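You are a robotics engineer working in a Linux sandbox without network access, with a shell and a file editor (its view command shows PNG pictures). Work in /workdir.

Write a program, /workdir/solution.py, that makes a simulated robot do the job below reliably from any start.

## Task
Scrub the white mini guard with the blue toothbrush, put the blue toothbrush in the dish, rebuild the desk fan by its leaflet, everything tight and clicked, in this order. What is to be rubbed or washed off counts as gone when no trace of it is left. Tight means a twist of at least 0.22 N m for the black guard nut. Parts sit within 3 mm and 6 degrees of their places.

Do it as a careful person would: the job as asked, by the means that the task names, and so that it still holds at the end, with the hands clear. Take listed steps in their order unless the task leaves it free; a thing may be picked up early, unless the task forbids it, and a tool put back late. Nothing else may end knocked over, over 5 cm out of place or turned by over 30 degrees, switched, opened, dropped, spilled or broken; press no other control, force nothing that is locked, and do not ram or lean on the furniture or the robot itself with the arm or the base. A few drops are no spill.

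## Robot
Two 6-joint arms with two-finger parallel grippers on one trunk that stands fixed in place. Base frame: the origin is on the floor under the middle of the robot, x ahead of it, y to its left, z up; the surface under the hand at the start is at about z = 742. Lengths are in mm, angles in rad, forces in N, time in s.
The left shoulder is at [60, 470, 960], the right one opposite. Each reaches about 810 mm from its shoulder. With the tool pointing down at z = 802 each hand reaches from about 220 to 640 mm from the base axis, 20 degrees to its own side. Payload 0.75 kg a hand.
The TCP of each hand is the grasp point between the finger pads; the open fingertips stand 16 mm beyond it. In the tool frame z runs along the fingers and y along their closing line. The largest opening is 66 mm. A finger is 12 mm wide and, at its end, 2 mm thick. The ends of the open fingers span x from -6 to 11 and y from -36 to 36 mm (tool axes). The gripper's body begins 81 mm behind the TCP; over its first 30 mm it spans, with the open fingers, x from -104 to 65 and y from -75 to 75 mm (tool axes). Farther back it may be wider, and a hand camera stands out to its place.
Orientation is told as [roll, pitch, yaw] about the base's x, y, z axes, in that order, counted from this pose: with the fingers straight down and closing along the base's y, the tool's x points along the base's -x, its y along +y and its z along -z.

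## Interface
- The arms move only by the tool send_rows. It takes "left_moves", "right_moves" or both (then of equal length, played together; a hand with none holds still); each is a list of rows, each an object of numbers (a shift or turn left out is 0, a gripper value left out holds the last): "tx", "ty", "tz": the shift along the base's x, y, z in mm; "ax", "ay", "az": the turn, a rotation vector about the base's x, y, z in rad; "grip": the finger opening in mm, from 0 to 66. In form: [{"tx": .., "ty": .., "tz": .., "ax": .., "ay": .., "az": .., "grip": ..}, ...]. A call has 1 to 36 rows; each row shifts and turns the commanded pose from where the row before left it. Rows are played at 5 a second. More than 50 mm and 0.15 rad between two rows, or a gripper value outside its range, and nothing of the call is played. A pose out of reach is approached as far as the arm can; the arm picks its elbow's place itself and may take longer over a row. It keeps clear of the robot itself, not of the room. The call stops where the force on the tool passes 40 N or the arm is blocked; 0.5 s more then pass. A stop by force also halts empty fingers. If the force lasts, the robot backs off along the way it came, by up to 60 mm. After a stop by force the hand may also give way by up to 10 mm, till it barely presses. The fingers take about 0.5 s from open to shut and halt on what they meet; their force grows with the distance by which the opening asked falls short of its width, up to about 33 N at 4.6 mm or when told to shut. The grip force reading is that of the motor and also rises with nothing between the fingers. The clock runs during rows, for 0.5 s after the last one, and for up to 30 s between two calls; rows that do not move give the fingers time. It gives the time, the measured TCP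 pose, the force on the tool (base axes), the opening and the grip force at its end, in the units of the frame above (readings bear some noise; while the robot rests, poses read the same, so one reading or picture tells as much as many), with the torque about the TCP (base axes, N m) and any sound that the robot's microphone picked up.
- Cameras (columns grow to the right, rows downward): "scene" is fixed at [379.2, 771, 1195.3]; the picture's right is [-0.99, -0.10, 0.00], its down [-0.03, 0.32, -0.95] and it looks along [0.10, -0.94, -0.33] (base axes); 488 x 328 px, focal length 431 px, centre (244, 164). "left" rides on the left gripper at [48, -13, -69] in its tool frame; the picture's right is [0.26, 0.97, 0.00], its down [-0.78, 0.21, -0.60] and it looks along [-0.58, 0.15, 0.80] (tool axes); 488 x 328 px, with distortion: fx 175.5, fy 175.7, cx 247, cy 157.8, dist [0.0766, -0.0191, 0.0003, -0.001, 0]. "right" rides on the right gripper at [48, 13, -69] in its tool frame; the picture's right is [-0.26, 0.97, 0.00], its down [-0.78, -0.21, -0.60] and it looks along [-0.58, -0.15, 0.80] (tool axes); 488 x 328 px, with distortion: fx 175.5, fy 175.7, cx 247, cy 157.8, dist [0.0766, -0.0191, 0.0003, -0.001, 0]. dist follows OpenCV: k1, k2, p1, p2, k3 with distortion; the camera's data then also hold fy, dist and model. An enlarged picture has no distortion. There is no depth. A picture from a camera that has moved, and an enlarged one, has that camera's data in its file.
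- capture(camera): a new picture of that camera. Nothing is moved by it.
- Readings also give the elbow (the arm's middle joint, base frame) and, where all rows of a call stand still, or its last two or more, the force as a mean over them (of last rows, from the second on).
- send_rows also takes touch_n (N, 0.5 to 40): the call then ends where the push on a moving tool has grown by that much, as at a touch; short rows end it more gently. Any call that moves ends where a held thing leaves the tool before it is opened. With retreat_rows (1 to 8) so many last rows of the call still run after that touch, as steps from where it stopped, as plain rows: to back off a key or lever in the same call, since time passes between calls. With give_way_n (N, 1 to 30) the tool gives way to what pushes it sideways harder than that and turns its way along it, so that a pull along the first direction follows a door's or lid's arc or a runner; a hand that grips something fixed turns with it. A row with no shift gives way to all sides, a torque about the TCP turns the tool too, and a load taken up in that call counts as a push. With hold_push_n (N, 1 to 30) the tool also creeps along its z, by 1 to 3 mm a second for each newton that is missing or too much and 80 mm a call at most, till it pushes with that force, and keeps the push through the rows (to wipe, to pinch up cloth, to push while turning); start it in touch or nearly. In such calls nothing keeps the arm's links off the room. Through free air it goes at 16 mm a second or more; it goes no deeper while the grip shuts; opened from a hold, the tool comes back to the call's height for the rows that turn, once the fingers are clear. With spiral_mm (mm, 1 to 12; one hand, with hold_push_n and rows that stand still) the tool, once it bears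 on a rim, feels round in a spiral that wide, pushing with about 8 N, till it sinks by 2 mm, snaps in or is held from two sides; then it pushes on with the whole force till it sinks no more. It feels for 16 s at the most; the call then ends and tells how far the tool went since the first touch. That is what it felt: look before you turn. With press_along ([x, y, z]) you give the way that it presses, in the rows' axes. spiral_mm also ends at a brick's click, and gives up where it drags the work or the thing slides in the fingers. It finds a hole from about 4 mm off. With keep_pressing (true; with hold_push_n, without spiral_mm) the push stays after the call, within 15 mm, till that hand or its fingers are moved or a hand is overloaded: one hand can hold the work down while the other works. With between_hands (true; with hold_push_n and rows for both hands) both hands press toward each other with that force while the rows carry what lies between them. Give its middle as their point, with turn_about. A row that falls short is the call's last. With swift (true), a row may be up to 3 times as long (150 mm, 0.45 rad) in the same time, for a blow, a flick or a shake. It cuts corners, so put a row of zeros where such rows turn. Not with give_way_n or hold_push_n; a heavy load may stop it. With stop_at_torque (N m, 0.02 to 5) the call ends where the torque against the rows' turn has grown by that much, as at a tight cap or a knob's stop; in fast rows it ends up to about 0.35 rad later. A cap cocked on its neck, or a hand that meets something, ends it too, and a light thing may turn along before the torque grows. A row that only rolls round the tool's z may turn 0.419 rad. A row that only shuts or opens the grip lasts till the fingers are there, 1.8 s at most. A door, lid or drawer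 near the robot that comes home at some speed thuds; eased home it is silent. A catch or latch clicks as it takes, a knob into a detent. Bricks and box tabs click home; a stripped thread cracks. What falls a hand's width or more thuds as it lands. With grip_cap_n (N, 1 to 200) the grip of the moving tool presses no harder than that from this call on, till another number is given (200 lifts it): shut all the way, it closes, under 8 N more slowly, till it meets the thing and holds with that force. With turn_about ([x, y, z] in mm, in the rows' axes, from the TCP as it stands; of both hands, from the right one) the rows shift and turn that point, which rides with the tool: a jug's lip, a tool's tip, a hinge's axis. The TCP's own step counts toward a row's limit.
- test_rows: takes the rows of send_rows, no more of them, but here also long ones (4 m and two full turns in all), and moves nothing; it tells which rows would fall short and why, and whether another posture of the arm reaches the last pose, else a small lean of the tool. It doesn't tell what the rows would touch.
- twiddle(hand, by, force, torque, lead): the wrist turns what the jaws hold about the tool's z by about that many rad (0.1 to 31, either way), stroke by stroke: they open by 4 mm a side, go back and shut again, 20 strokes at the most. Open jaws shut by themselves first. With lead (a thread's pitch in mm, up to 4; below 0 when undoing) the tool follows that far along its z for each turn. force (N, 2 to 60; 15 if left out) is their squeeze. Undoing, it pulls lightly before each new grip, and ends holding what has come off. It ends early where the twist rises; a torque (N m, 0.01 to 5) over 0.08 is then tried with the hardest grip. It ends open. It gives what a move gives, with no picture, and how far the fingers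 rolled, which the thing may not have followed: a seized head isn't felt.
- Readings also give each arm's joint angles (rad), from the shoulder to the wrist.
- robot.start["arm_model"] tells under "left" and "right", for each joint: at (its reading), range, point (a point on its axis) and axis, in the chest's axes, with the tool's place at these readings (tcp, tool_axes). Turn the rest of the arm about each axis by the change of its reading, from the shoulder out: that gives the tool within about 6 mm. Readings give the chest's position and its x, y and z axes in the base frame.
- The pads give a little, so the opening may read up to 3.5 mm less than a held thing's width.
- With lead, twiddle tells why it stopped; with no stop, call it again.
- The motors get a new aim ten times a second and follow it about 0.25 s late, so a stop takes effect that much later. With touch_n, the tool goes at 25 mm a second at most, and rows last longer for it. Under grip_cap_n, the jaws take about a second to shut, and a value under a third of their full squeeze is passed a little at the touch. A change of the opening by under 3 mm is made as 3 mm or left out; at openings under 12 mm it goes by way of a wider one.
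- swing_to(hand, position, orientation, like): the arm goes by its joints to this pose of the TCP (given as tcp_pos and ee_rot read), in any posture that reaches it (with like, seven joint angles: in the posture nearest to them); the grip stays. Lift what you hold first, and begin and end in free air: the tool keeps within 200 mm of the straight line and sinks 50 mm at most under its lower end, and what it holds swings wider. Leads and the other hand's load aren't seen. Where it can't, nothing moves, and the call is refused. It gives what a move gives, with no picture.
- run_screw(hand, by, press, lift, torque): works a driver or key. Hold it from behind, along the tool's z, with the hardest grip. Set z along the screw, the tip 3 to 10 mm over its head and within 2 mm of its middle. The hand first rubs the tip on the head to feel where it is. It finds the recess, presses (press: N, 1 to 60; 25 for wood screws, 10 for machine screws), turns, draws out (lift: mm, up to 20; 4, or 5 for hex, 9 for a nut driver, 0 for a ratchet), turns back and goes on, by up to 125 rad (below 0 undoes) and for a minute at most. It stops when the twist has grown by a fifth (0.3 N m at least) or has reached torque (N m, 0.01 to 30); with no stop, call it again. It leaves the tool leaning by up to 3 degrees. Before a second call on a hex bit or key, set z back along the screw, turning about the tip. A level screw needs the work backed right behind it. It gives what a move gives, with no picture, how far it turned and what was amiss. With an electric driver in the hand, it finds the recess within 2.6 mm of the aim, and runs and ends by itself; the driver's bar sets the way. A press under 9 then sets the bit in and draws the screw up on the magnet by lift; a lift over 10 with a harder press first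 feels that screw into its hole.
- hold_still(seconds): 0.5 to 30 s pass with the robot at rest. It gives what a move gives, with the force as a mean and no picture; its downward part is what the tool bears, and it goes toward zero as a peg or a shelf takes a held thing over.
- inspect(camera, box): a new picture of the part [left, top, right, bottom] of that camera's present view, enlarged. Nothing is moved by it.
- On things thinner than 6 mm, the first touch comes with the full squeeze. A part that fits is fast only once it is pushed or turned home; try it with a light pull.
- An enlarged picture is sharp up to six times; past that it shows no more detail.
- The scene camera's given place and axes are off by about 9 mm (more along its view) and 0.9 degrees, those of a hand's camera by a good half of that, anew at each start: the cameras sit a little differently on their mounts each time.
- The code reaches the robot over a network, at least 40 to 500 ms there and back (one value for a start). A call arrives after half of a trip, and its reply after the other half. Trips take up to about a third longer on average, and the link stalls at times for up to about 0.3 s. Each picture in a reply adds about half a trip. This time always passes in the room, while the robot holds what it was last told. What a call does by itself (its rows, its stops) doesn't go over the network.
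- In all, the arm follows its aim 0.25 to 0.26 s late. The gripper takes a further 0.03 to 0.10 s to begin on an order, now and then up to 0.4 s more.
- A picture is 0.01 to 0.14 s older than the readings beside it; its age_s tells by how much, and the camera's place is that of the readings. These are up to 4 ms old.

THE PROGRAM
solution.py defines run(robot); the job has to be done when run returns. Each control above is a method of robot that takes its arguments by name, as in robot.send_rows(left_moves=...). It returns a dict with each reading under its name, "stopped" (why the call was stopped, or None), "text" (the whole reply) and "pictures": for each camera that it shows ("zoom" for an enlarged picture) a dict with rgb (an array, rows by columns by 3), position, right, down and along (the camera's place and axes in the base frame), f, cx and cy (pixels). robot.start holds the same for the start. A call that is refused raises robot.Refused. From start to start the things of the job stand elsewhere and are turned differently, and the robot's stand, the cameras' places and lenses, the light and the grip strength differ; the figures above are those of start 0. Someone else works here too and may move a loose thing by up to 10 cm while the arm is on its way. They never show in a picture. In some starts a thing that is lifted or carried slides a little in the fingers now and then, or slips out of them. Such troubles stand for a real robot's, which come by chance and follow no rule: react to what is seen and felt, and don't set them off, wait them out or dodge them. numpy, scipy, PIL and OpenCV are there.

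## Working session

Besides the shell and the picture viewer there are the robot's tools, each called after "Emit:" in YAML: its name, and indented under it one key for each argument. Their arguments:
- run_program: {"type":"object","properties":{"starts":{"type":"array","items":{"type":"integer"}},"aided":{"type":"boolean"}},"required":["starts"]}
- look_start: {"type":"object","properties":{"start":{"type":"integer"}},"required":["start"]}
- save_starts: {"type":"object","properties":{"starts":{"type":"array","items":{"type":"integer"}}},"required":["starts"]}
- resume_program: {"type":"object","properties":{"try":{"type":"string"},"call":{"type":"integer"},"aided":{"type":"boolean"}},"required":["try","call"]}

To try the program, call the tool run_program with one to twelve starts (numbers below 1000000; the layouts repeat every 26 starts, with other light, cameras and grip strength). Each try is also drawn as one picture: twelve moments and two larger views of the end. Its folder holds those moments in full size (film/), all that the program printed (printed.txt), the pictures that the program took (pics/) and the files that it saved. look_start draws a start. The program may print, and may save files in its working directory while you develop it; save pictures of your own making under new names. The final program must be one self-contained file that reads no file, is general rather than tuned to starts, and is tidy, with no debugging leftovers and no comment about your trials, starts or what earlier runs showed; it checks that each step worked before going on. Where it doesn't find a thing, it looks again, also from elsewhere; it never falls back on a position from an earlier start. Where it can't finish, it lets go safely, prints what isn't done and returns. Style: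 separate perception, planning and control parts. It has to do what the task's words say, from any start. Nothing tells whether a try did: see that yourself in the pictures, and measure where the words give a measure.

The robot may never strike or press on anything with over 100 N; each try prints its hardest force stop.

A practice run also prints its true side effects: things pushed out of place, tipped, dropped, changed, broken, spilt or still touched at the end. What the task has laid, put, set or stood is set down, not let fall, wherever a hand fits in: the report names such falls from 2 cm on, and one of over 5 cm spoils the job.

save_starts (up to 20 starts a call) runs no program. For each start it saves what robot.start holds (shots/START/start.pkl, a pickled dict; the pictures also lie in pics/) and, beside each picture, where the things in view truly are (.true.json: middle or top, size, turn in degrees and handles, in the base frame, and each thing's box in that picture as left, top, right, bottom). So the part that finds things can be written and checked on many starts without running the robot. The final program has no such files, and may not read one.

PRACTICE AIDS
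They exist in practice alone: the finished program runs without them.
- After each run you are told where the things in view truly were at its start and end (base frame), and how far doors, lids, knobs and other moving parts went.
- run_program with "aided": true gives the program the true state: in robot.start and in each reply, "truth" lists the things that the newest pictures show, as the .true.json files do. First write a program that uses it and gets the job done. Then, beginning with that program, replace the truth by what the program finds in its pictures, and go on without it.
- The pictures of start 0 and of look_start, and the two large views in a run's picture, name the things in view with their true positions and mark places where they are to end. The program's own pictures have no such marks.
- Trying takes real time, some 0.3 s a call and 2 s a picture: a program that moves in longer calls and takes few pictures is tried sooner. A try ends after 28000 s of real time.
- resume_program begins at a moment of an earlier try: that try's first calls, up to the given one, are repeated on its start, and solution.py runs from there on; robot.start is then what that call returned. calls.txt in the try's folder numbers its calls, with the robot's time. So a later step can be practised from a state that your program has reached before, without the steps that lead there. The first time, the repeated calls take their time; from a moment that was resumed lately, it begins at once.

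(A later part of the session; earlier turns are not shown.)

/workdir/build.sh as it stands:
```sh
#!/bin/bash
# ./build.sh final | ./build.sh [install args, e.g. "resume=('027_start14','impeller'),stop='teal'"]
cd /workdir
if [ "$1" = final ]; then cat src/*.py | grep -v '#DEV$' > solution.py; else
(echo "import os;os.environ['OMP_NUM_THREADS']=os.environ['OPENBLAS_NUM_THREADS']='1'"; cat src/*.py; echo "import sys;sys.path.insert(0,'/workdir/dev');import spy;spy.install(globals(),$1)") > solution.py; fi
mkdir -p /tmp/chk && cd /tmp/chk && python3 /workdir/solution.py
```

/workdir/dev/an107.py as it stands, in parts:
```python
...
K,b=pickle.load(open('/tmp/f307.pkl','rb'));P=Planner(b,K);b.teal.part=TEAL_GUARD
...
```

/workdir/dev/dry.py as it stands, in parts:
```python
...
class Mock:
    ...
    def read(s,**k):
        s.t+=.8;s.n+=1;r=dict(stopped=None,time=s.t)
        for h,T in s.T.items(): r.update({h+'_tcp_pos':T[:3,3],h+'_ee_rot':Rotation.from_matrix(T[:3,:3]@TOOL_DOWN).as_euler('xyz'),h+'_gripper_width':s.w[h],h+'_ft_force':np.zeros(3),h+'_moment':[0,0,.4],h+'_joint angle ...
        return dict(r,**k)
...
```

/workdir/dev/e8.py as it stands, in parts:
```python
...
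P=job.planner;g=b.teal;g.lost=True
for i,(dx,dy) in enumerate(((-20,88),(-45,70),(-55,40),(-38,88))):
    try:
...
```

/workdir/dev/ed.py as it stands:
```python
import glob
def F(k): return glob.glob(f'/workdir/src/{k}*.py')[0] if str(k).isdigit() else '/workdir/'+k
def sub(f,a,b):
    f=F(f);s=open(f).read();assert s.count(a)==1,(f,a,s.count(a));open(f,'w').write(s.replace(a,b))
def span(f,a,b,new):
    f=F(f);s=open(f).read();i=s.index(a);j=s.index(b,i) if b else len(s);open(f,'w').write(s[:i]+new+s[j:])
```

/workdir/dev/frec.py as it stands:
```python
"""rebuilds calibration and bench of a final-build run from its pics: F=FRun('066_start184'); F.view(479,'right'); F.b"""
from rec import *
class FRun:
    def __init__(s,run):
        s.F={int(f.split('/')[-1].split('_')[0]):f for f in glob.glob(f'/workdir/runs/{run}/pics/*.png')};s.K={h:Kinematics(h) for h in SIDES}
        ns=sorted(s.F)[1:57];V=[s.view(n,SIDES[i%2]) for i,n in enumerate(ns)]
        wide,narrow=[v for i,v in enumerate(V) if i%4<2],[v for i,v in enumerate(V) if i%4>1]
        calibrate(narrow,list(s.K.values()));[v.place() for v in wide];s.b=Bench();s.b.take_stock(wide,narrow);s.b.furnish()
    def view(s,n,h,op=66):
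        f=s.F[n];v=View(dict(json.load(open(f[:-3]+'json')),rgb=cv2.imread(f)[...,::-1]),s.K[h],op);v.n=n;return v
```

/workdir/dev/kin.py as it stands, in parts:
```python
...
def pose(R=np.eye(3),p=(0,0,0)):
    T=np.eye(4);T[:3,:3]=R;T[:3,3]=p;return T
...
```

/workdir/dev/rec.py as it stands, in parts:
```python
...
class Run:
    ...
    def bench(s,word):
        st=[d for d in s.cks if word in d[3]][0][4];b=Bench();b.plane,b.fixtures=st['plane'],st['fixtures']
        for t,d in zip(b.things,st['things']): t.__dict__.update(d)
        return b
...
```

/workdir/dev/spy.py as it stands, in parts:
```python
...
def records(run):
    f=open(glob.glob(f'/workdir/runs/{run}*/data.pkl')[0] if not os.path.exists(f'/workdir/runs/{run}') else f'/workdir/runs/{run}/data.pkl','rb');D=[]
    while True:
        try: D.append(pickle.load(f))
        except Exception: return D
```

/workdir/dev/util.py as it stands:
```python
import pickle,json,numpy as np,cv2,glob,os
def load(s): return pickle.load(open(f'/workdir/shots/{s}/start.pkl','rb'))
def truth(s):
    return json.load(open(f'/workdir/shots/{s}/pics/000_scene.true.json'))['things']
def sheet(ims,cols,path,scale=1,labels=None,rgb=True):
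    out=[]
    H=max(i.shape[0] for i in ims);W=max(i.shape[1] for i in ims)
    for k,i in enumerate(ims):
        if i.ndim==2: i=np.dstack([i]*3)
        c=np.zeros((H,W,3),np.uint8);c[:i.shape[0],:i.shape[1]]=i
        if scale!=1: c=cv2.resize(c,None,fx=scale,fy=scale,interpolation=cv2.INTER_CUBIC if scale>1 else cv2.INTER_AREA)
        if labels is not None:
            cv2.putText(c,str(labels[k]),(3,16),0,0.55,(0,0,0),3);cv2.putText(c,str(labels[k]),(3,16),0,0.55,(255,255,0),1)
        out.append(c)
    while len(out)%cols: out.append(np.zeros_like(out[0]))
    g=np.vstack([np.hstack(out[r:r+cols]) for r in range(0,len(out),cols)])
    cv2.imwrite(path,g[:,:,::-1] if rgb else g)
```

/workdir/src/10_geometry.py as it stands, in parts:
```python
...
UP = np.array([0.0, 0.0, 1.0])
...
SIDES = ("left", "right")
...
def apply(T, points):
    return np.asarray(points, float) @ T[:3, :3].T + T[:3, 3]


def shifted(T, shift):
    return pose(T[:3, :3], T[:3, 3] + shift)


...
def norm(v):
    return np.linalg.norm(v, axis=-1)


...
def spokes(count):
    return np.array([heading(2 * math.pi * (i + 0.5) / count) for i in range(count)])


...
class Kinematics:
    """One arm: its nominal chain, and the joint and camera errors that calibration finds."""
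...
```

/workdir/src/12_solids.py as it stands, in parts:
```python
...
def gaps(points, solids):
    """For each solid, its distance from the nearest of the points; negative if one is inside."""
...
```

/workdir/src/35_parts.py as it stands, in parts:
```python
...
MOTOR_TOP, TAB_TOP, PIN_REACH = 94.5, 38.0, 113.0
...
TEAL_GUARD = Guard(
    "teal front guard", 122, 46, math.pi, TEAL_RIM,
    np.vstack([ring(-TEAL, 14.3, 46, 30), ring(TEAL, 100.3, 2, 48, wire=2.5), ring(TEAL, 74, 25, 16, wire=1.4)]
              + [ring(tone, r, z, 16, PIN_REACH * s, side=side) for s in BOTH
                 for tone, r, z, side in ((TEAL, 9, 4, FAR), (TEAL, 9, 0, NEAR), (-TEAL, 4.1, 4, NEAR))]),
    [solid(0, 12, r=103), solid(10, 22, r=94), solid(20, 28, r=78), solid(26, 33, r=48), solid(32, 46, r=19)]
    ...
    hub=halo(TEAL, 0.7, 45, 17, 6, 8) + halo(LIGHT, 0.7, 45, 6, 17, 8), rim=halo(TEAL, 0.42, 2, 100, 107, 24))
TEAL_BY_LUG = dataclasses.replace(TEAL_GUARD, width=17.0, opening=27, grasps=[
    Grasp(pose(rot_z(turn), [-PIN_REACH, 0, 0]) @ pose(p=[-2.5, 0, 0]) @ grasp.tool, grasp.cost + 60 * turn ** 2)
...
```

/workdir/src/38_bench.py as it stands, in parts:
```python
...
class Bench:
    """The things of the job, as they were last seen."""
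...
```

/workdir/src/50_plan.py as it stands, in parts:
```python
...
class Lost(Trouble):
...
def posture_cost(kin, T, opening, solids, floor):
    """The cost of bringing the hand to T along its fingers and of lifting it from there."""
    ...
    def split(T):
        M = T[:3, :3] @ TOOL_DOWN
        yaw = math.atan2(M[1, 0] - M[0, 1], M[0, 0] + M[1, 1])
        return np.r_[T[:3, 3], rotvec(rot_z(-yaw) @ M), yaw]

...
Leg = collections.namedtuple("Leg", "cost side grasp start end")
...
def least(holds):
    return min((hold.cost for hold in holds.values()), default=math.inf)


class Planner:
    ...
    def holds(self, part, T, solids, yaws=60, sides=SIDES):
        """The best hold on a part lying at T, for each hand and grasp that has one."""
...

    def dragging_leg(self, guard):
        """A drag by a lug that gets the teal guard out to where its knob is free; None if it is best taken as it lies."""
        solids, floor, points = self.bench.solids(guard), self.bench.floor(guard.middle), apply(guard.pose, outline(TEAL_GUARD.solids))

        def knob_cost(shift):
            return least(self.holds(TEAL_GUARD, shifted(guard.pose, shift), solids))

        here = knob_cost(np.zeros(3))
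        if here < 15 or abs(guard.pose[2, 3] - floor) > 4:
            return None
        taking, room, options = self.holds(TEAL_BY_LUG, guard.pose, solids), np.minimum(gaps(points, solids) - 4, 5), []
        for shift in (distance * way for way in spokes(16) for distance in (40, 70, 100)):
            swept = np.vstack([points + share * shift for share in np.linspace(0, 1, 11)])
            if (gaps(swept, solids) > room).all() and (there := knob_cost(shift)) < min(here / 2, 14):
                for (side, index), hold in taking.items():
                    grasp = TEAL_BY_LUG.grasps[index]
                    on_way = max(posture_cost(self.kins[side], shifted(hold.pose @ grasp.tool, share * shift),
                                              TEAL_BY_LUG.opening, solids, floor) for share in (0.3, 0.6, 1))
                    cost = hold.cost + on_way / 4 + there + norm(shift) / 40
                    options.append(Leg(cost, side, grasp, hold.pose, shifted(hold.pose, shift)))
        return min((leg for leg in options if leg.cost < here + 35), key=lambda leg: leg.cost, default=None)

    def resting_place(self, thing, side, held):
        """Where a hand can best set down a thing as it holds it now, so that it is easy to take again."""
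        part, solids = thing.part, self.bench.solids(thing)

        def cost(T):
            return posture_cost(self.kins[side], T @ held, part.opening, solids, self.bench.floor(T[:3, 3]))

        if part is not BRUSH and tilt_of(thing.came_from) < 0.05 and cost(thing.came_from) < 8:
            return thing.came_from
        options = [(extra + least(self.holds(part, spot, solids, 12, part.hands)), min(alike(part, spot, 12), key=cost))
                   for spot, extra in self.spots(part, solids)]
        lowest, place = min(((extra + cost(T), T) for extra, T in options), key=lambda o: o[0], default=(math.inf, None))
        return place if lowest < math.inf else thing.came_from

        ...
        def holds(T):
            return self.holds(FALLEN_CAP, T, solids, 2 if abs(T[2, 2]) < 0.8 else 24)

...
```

```bash
cd /workdir; cut -c1-200 runs/087_start307/trace.txt | tail -n +9
```

```text
837 1352 search
865 1410    examined teal front guard 0.85 [654.3 -60.6 743.5] yaw 1.57 roll 0.00 tilt 0.00
865 1410 ##### setup 0 20.087117987972604
865 1410 pick teal front guard right cost 20 lean 0.70 [654.3 -60.6 743.5] -> [656.7 -20.7 743.5]
869 1423   fit teal pick 0.80/0.9 at [654.  -61.  743.6] d -0.3 -0.4 0.1 /2 1 3
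872 1426   fit teal take 0.78/0.9 at [654.2 -60.8 743.5] d 0.1 0.3 -0.1 /1 -1 -1
875 1430   settle 2 0.7 -0.4 -0.6 /-1 -2 -2
876 1431   took 17.0
879 1435   relax release [ 653.5 -145.   759.4] [-5.1, -2.8, 0.6] -0.02
882 1440 ##### test 0
882 1440 search
911 1500    examined teal front guard 0.85 [657.7 -22.7 743.7] yaw 1.57 roll 0.00 tilt 0.00
911 1500 pick teal front guard right cost 15 lean 0.70 [657.7 -22.7 743.7] -> [671.4 -91.4 743.7]
915 1512   fit teal pick 0.76/0.9 at [657.5 -23.  743.7] d -0.2 -0.3 -0.0 /1 1 5
918 1516   fit teal take 0.76/0.9 at [657.6 -22.9 743.7] d 0.1 0.1 -0.1 /1 -1 -0
922 1520   settle 3 0.2 -0.5 -0.4 /-1 -2 -1
923 1522   took 16.6
926 1526   relax release [ 666.6 -212.8  759.1] [6.3, 1.6, -2.0] 0.1
929 1530 search
957 1589    examined teal front guard 0.92 [667.1 -89.5 743.1] yaw 1.62 roll -0.00 tilt 0.00
957 1589 ##### knob cost 3.9325639067837095
957 1589 ##### setup 1 19.430343737928247
957 1589 pick teal front guard right cost 19 lean 0.60 [667.1 -89.5 743.1] -> [631.7 -38.7 743.1]
961 1596   fit teal pick 0.84/0.8 at [667.1 -88.7 743.2] d -0.0 0.9 0.1 /0 -1 -4
964 1599   fit teal take 0.62/0.7 at [667.6 -88.4 743.2] d 0.4 0.3 0.0 /0 0 -0
966 1602   settle 1 -0.3 0.1 0.3 /1 -3 6
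967 1603   took 17.0
970 1608   relax release [ 634.5 -157.2  763.3] [-1.6, -1.1, 1.8] 0.1
973 1611 ##### test 1
973 1611 search
1002 1672    examined teal front guard 0.83 [631.9 -40.1 743.3] yaw 1.60 roll 0.00 tilt 0.00
1002 1672 pick teal front guard right cost 9 lean 0.70 [631.9 -40.1 743.3] -> [609.7  -6.8 743.3]
1006 1685   fit teal pick 0.90/0.9 at [631.9 -40.2 743.3] d -0.0 -0.1 -0.0 /1 1 4
1010 1689   fit teal take 0.88/0.9 at [631.6 -40.2 743.3] d -0.2 0.0 -0.0 /-0 -0 1
1012 1692   settle 1 0.1 -0.1 0.1 /-4 -3 0
1013 1693   took 16.6
1016 1697   relax release [ 610.7 -131.4  758.6] [-6.3, -2.6, 1.6] 0.02
1019 1701 search
1048 1761    examined teal front guard 0.86 [614.2  -6.9 743.4] yaw 1.56 roll 0.00 tilt 0.00
1048 1761 ##### knob cost 3.1171826411695536
1048 1761 ##### setup 2 16.762809572370692
1048 1761 pick teal front guard right cost 17 lean 0.80 [614.2  -6.9 743.4] -> [621.7 -68.7 743.4]
1054 1770   fit teal pick 0.56/0.6 at [614.4  -4.5 743.3] d 0.1 2.4 -0.1 /3 -2 -4
1057 1773   fit teal take 0.73/0.6 at [614.9  -4.2 743.7] d 0.6 0.3 0.3 /-1 0 5
1062 1779   settle 4 -0.1 -0.8 0.6 /2 2 2
1063 1780   took 17.0
1065 1784 ** send_rows stopped in row 9 (right hand): the held thing left the tool; the commanded pose is now the measured one None
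1067 1786 !! the right hand was stopped: stopped in row 9 (right hand): the held thing left the tool; the commanded pose is now the measured one
1067 1786 recover
1070 1790 search
1100 1852    examined teal front guard 0.87 [635.5 -32.  743.6] yaw 1.45 roll 0.00 tilt 0.00
1100 1852 ##### setup 3 7.166741689849525
1100 1852 pick teal front guard right cost 7 lean 0.70 [635.5 -32.  743.6] -> [638.7 -20.7 743.6]
1106 1867   fit teal pick 0.90/0.9 at [635.4 -32.4 743.5] d -0.2 -0.4 -0.1 /0 0 3
1108 1869   fit teal take 0.81/0.9 at [635.2 -32.1 743.5] d -0.2 0.3 -0.0 /1 1 1
1110 1872   settle 1 0.0 -0.6 -0.4 /-1 -1 -1
1111 1874   took 16.6
1114 1877   relax release [ 621.9 -144.6  759.1] [-4.3, -2.5, 1.5] 0.07
1117 1881 ##### test 3
1117 1881 ===== mount the teal guard cpu 288
1117 1881 search
1146 1942    examined teal front guard 0.82 [640.2 -21.  743.6] yaw 1.44 roll -0.00 tilt 0.00
1146 1942 pick teal front guard right cost 16 lean 0.70 [640.2 -21.  743.6] -> [679.1 -79.2 743.6]
1151 1956   fit teal pick 0.90/0.9 at [640.  -21.4 743.6] d -0.2 -0.3 -0.1 /0 -1 4
1154 1959   fit teal take 0.84/0.9 at [639.8 -21.1 743.6] d -0.2 0.3 0.0 /1 1 3
1157 1962   settle 2 -0.4 -0.0 -0.6 /1 7 0
1158 1964   took 17.0
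1161 1968   relax release [ 659.  -201.1  758.8] [0.3, -0.4, 0.2] 0.14
1164 1972 search
1193 2033    examined teal front guard 0.84 [677.3 -78.1 743.6] yaw 1.44 roll -0.00 tilt 0.00
1193 2033 pick teal front guard right cost 22 lean 0.90 [677.3 -78.1 743.6] -> [327.7 141.3 742.6]
1200 2060   fit teal pick 0.88/0.9 at [677.7 -78.2 742.8] d 0.4 -0.1 -0.8 /-0 2 4
1203 2062   fit teal take 0.88/0.9 at [677.7 -78.3 742.9] d 0.0 -0.1 0.1 /-1 -0 1
1205 2066   settle 1 0.2 0.1 -1.3 /-2 1 2
1206 2067   took 36.5
1207 2068 set_down
1214 2084   held teal 0.87 at [326.7 141.2 761. ] d -0.3 0.7 -0.2 /2 -7 0
1222 2094   relax release [327.  130.1 790.2] [-1.7, -2.7, 1.6] 0.06
1225 2098 pick teal front guard right cost 2 lean 0.60 [327.7 141.3 742.6] -> [446.3 -94.4 876.4]
1232 2111   fit teal pick 0.88/0.8 at [326.8 141.6 744. ] d -0.8 0.3 1.4 /3 -1 -2
1235 2115   fit teal take 0.72/0.6 at [326.8 141.8 744.2] d 0.0 0.2 0.2 /1 -2 -1
1238 2118   settle 2 0.2 -0.1 -0.2 /0 -1 1
1239 2120   took 36.5
1240 2121 fit_on
1246 2131   held teal 0.70 at [447.1 -95.4 907.7] d -0.5 -0.4 -0.1 /9 7 20
1249 2134   settle 2 0.1 -0.3 -0.9 /2 -3 -3
1251 2137   descend True -0.4 -0.4 -0.3 /-1 -4 6 [1.4, 0.5, 2.7]
1252 2137   held teal 0.71 at [445.8 -94.6 876.6] d -0.2 0.2 0.5 /12 10 -49
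1252 2137   relax release [447.8 -97.1 928.2] [1.4, 0.5, 2.7] 0.23
1261 2152   fit teal measure 0.83/0.8 at [446.1 -94.6 876.5] d 0.3 -0.1 -0.1 /-10 -0 37
```

```bash
cd /workdir/dev; cat > /tmp/e.py <<'E'
from ed import *
span(50,"    def dragging_leg","    def resting_place",'''    def dragging_leg(self, guard):
        """A drag by a lug that gets the teal guard out to where its knob is free; None if it is best taken as it lies."""
        solids, floor = self.bench.solids(guard), self.bench.floor(guard.middle)
        low = solids[solids[:, 7] < floor + 12]

        def knob_cost(shift):
            return least(self.holds(TEAL_GUARD, shifted(guard.pose, shift), solids))

        def room(shift):
            """How near the rim and the lugs come to each low solid on the way."""
            way = np.outer(np.linspace(0, 1, 11), shift)
            return np.min([gaps(apply(guard.pose, [x, 0, 2]) + way, low) - r for x, r in TEAL_FOOTPRINT], axis=0)

        here, wanted = knob_cost(0 * UP), np.minimum(room(0 * UP) - 1, 5)
        if here < 15 or abs(guard.pose[2, 3] - floor) > 4:
            return None
        taking, options = self.holds(TEAL_BY_LUG, guard.pose, solids), []
        for shift in (distance * way for way in spokes(16) for distance in (40, 70, 100)):
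            if (room(shift) > wanted).all() and (there := knob_cost(shift)) < min(here / 2, 14):
                for (side, index), hold in taking.items():
                    grasp = TEAL_BY_LUG.grasps[index]
                    on_way = max(posture_cost(self.kins[side], shifted(hold.pose @ grasp.tool, share * shift),
                                              TEAL_BY_LUG.opening, solids, floor) for share in (0.3, 0.6, 1))
                    cost = hold.cost + on_way / 4 + there + norm(shift) / 40
                    options.append(Leg(cost, side, grasp, hold.pose, shifted(hold.pose, shift)))
        return min((leg for leg in options if leg.cost < here + 35), key=lambda leg: leg.cost, default=None)

''')
sub(35,'''TEAL_BY_LUG = dataclasses.replace''','''TEAL_FOOTPRINT = [(0, 103), (PIN_REACH, 9), (-PIN_REACH, 9)]
TEAL_BY_LUG = dataclasses.replace''')
E
python3 - < /tmp/e.py; python3 an107.py "[(445,-96),(495,-196),(445,-196)]"
cat > an109.py <<'E'
"""knob cost of the teal guard at the start of its step, in recorded dev runs"""
from rec import *
seen={}
for d in sorted(glob.glob('/workdir/runs/0[5-8]*/data.pkl'))[::-1]:
    run=d.split('/')[-2];L=int(run.split('start')[1])%26
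    if len(seen.get(L,[]))>=3 or '===== mount the teal' not in open(d[:-8]+'trace.txt').read() or run[:3] in('085','086','087'): continue
    st=next(x for x in spy.records(run) if x[0]=='ck' and 'teal' in x[3])[4];b=Bench();b.plane,b.fixtures=st['plane'],st['fixtures']
    for t,x in zip(b.things,st['things']): t.__dict__.update(x)
    K={h:Kinematics(h) for h in SIDES}
    for h in SIDES: K[h].joint_error,K[h].mount_error=st['arms'][h][:2]
    P=Planner(b,K);k=least(P.holds(TEAL_GUARD,b.teal.pose,b.solids(b.teal)));l=P.dragging_leg(b.teal)
    seen.setdefault(L,[]).append('%.0f%s'%(k,'*'+run if l else ''))
print(sorted(seen.items()))
E
timeout 550 python3 an109.py
```

```text
motor 445 -96  columns dy [0, 30, 50, 70, 90]
   0      3:                 -    16: r 42  -22  -33 0.6    15:                 -    36: r 49  -14  -69 0.7   inf: r 56  -20  -98 0.8
 -20      2:                 -    24: r 40    8  -39 0.7    22: r 41    8  -39 0.6    40: r 42   14  -69 0.6   inf: r 45   20  -98 0.7
 -40      2:                 -    10:                 -    24: r 35   20  -98 0.6    36: r 41   -8   39 0.7    68: r 44   -8   39 0.7
 -60     18: r 28    8  -39 0.4    26: r 29   14  -69 0.4    72: r 31   22  -33 0.4    56: r 37   39  -58 0.6                        .
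 -80      3:                 -    28: r 28   14  -69 0.4    58: r 34   39  -58 0.4                        .                        .
max time 0.7
motor 495 -196  columns dy [0, 30, 50, 70, 90]
   0      3:                 -    29:                 -    15:                 -    35:                 -   inf:                 -
 -20      3:                 -    23: r 53    8  -39 0.8    35: r 61    8  -39 0.8    40:                 -    42:                 -
 -40     19: r 40   -8  -39 0.4    26: r 42   14  -69 0.6    23: r 42   14  -69 0.6    35:                 -    67:                 -
 -60     20: r 35    8  -39 0.4    26: r 36   14  -69 0.4    55: r 43   39  -58 0.6    57: r 49   39  -58 0.7                        .
 -80     30: r 29    8  -39 0.4    70: r 30   14  -69 0.4    79: r 46   56  -83 0.7                        .                        .
max time 0.6
motor 445 -196  columns dy [0, 30, 50, 70, 90]
   0      1:                 -     2:                 -     3:                 -     2:                 -     3:                 -
 -20      1:                 -     2:                 -     3:                 -     8:                 -     9:                 -
 -40      1:                 -     6:                 -    15: r 29    8  -39 0.4    20: r 30   22  -33 0.4    20: r 32   22  -33 0.4
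 -60      2:                 -     3:                 -    20: r 28   22  -33 0.4    37: r 32   39  -58 0.4                        .
 -80      2:                 -    18: r 27    8  -39 0.4    36: r 27   39  -58 0.4                        .                        .
max time 1.1
[(0, ['1']), (3, ['5']), (4, ['3']), (5, ['1', '1', '2']), (7, ['3', '3']), (8, ['0']), (9, ['3']), (10, ['1']), (11, ['0', '0']), (13, ['1']), (14, ['1']), (15, ['0']), (16, ['1', '1']), (17, ['7', '9']), (18, ['1', '1']), (19, ['3']), (20, ['0', '0']), (21, ['4']), (23, ['3'])]
```

```bash
cd /workdir; sed -i 's/((-20,88),(-45,70),(-55,40),(-38,88))/((-42,66),(-20,30),(-5,85),(-35,45))/' dev/e8.py; ./build.sh "resume=('082_start1035','teal'),exp='e8.py'"
```

```text
(no output)
```

Emit:
resume_program:
  try: "084_start307"
  call: 741

```text
start 307: the program ran to its end; ended at 1930 s after 404 calls; force stops 0; side effects: none; picture: runs/088_start307/film.png
truly, at the start (base frame, mm): blue toothbrush middle [470.0, -199.0, 759.0], turned -171.0 degrees; white mini guard middle [410.0, 177.0, 769.0], turned -81.0 degrees; dish top [325.0, -121.0, 746.0], turned -90.0 degrees; teal front guard middle [675.0, -111.0, 765.0], turned -180.0 degrees; black guard nut middle [605.0, 262.0, 749.0], turned 88.0 degrees; yellow impeller middle [667.0, 122.0, 762.0], turned 108.0 degrees; orange rim cap middle [680.0, 313.0, 750.0], turned 97.0 degrees; orange rim cap middle [538.0, -61.0, 750.0], turned -43.0 degrees; dish middle [325.0, -121.0, 748.0], turned -90.0 degrees; brush rest middle [441.0, -204.0, 752.0], turned -81.0 degrees; yellow shaft cap middle [368.0, 351.0, 753.0], turned 90.0 degrees; brass thumb nut middle [315.0, 350.0, 749.0], turned 90.0 degrees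; white thermal fuse middle [368.0, 406.0, 754.0], turned -90.0 degrees; brass thumb nut middle [315.0, 402.0, 749.0], turned 90.0 degrees; front motor shield middle [450.0, 381.0, 756.0], turned -90.0 degrees; rotor middle [565.0, 371.0, 820.0], turned 90.0 degrees
truly, at the end (base frame, mm): blue toothbrush middle [327.0, -118.0, 752.0], turned 89.0 degrees; white mini guard middle [445.0, -96.0, 864.0], turned -89.0 degrees; dish top [325.0, -121.0, 746.0], turned -90.0 degrees; teal front guard middle [445.0, -95.0, 898.0], turned 91.0 degrees; black guard nut middle [445.0, -96.0, 846.0], turned -46.0 degrees; yellow impeller middle [449.0, -93.0, 877.0], turned 78.0 degrees; orange rim cap middle [680.0, 313.0, 750.0], turned 97.0 degrees; orange rim cap middle [551.0, 26.0, 750.0], turned -44.0 degrees; brass thumb nut middle [315.0, 454.0, 749.0], turned 90.0 degrees; brass thumb nut middle [315.0, 402.0, 749.0], turned 90.0 degrees; black capacitor middle [377.0, 468.0, 757.0], turned -90.0 degrees; white thermal fuse middle [368.0, 406.0, 754.0], turned -90.0 degrees; brass thumb nut middle [315.0, 506.0, 749.0], turned 90.0 degrees; brass thumb nut middle [315.0, 350.0, 749.0], turned 90.0 degrees; yellow shaft cap middle [368.0, 351.0, 753.0], turned 90.0 degrees; brown plug middle [475.0, -479.0, 770.0], turned 90.0 degrees
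```

```bash
cd /workdir; grep -v "  fit \|settle\|relax" runs/088_start307/trace.txt | cut -c1-170 | tail -n +3; cat dev/dryall.sh
```

```text
837 1355 search
865 1414    examined teal front guard 0.83 [654.2 -60.6 743.5] yaw -1.57 roll -0.00 tilt 0.00
865 1414 ##### setup 0 17.504794261469677
865 1414 pick teal front guard right cost 18 lean 0.70 [654.2 -60.6 743.5] -> [634.7 -42.7 743.5]
876 1436   took 16.6
882 1443 ##### test 0
882 1443 search
911 1504    examined teal front guard 0.83 [638.  -42.9 743.5] yaw -1.59 roll -0.00 tilt 0.00
911 1504 pick teal front guard right cost 14 lean 0.60 [638.  -42.9 743.5] -> [ 676.9 -101.1  743.5]
921 1520   took 16.6
923 1524 ** send_rows stopped in row 9 (right hand): the held thing left the tool; the commanded pose is now the measured one None
925 1526 !! the right hand was stopped: stopped in row 9 (right hand): the held thing left the tool; the commanded pose is now the measured one
925 1526 recover
928 1530 search
958 1592    examined teal front guard 0.87 [650.1 -76.6 743.2] yaw 1.64 roll -0.00 tilt 0.00
958 1592 ##### setup 1 20.36107869522113
958 1592 pick teal front guard right cost 20 lean 0.70 [650.1 -76.6 743.2] -> [656.7 -78.7 743.2]
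968 1612   took 16.6
974 1619 ##### test 1
974 1619 search
1005 1682    examined teal front guard 0.88 [652.4 -77.6 743.3] yaw -1.47 roll 0.00 tilt 0.00
1005 1682 ##### knob cost 6.987907482563504
1005 1682 ##### setup 2 inf
1005 1682 ##### test 2
1005 1682 ##### knob cost 6.987907482563504
1005 1682 ##### setup 3 20.451223209526102
1005 1682 pick teal front guard right cost 20 lean 0.70 [652.4 -77.6 743.3] -> [641.7 -63.7 743.3]
1014 1701   took 17.0
1020 1709 ##### test 3
1020 1709 ===== mount the teal guard cpu 236
1020 1709 search
1050 1770    examined teal front guard 0.82 [643.2 -63.9 743.2] yaw 1.67 roll -0.00 tilt 0.00
1050 1770 pick teal front guard right cost 14 lean 0.70 [643.2 -63.9 743.2] -> [ 651.  -103.2  743.2]
1060 1788   took 17.0
1066 1796 search
1096 1858    examined teal front guard 0.85 [ 648.5 -102.9  743.4] yaw -1.48 roll 0.00 tilt 0.00
1096 1858 pick teal front guard right cost 9 lean 0.90 [ 648.5 -102.9  743.4] -> [446.2 -94.5 876.4]
1107 1878   took 36.5
1108 1879 fit_on
1115 1899   held teal 0.81 at [443.9 -92.8 896.1] d -0.7 0.1 -7.9 /1 4 -37
1123 1908   descend True -0.4 0.3 0.5 /8 4 -2 [-0.4, 0.2, 2.4]
1124 1908   held teal 0.80 at [445.4 -93.7 876.2] d -0.2 0.1 -0.7 /-1 4 -1
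cd /workdir/dev; python3 dry.py $1 $(seq 0 12) > /tmp/a 2>&1 & python3 dry.py $1 $(seq 13 25) >/tmp/b 2>&1; wait; cat /tmp/a /tmp/b
```

```bash
cd /workdir; timeout 560 bash dev/dryall.sh 2>&1 | cut -c1-160 | tail -30
```

```text
0 blR4 wwworR10 orR10 whR0 nuL11 nuR1 yeL16 yeR0 teR2 orR2 orR3  971s/20
1 whL0 blR3 wwwwworR12 orR11 whR0 nuL4 yeL3 teR11 orR5 orR3  1033s/29
2 whL0 blR3 wwwworR12 orR11 whR1 nuL3 yeL5 teR13 orR5 orR3  994s/31
3 whL0 blR7 wwwworL22 orR11 whL0 nuL2 yeL2 teR16 orL16 orR9 orR3 {'r:white:mounttea': 2} 1066s/29
4 whL0 blR11 wwwwwhR0 nuL2 yeL1 teR21 teL2 orL19 orR9 orL6  1045s/33
5 blR4 wwwnuR37 orR10 orR11 whR0 nuR1 yeL22 yeR0 teR2 orR2 orR3 {'l:fix:scrubwhi': 2} 973s/21
6 whL0 blR3 wwwworR14 orR11 whR0 nuL3 yeL5 teR8 orR5 orR3 {'r:motor:mounttea': -1, 'r:white:mounttea': 2} 974s/19
7 whL0 blR4 wwworR15 orR17 whR0 nuL9 nuR1 yeL32 yeR1 teR12 orR4 orR3  1039s/30
8 whL0 blR3 wwwworR10 orR26 whR0 nuL5 yeL6 teR1 orR2 orR3 {'r:motor:clearsma': 1} 994s/22
9 whL0 blR3 wwwworR12 orR11 whL0 nuL3 yeL5 teR11 orR5 orR3  992s/30
10 whL0 blR4 wwworR10 whR0 nuL10 nuR1 yeL17 yeR0 teR2 orL9 orR2 orR3  1014s/22
11 whL0 blR3 wwwwnuR22 orR11 whL0 nuR1 yeL6 teR1 orL11 orR2 orR3  1030s/23
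12 whL0 blR3 wwwworR14 orL17 whL2 nuL3 yeL4 teR11 orR5 orR3  1012s/29
13 blR3 wwwworR10 orR10 whR1 nuL5 yeL6 teR1 orR2 orR3  958s/20
14 whL0 blR3 wworR13 orR13 whR1 nuL9 nuR1 yeL14 yeR0 teR2 orR2 orR3  966s/21
15 whL0 blR3 wwworR10 whL0 nuL5 yeL6 teR1 orR2 orL11 orR3  971s/21
16 blR3 wwwnuR22 orR10 whR0 nuR1 yeL6 teR1 orR2 orR8  912s/20
17 whL0 blR16 wwwwwworL21 orR13 whR0 nuL2 yeL2 teR15 orL16 orR9 orR3 {'r:white:mounttea': 2} 1130s/31
18 blR3 wwworR10 orR10 whR0 nuL10 nuR1 yeL18 yeR1 teR2 orR2 orR3  978s/22
19 whL0 blR3 wwwworR10 whR0 nuL3 yeL4 teR11 orL16 orR5 orR3  997s/29
20 blR3 wwworR26 whR0 nuL5 yeL6 teR1 orL10 orR2 orR3 {'r:motor:clearsma': 3} 928s/23
21 whL0 blR4 wwwworL44 whR0 nuL3 yeL5 teR11 orL15 orR6 orL9  1022s/32
22 whL0 blR3 wwwnuR22 orR10 whR0 nuR1 yeL13 yeR0 teR1 orL10 orR2 orR3  995s/22
23 whL0 blR3 wwwworR12 orR11 whL1 nuL3 yeL3 teR11 orR5 orR3  995s/29
24 whL0 blR4 wwwworL15 whL0 nuL3 yeL5 teR11 orL12 orR5 orR3  1029s/29
25 whL0 blR3 wwwworR12 orR12 whR0 nuL3 yeL5 teR9 orR5 orR3  991s/19
```

```bash
cd /workdir; ./build.sh final; grep -n "say(\|DEV\|spy\|open(\|pickle\|truth" solution.py; python3 - <<'E'
import ast,re,collections
s=open('/workdir/solution.py').read();t=ast.parse(s)
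names=[n.name for n in ast.walk(t) if isinstance(n,(ast.FunctionDef,ast.ClassDef))]
names+=[x.id for n in t.body if isinstance(n,ast.Assign) for tg in n.targets for x in ast.walk(tg) if isinstance(x,ast.Name)]
c=collections.Counter(re.findall(r'\w+',s))
print('unused:',[n for n in set(names) if c[n]<2 and not n.startswith('__')], 'lines',s.count('\n'),'longest',max(map(len,s.split('\n'))))
E
diff solution.py old/solution_084.py | grep -c '^[<>]'
```

```text
unused: [] lines 2550 longest 138
59
```

```bash
cd /workdir; cp solution.py old/solution_089.py; rm -rf old/src_089; cp -r src old/src_089; df -h /workdir | tail -1; free -m | head -2
```

```text
/dev/vda        252G  6.1G   76G   8% /
               total        used        free      shared  buff/cache   available
Mem:            3984         380        3450          13         401        3604
```

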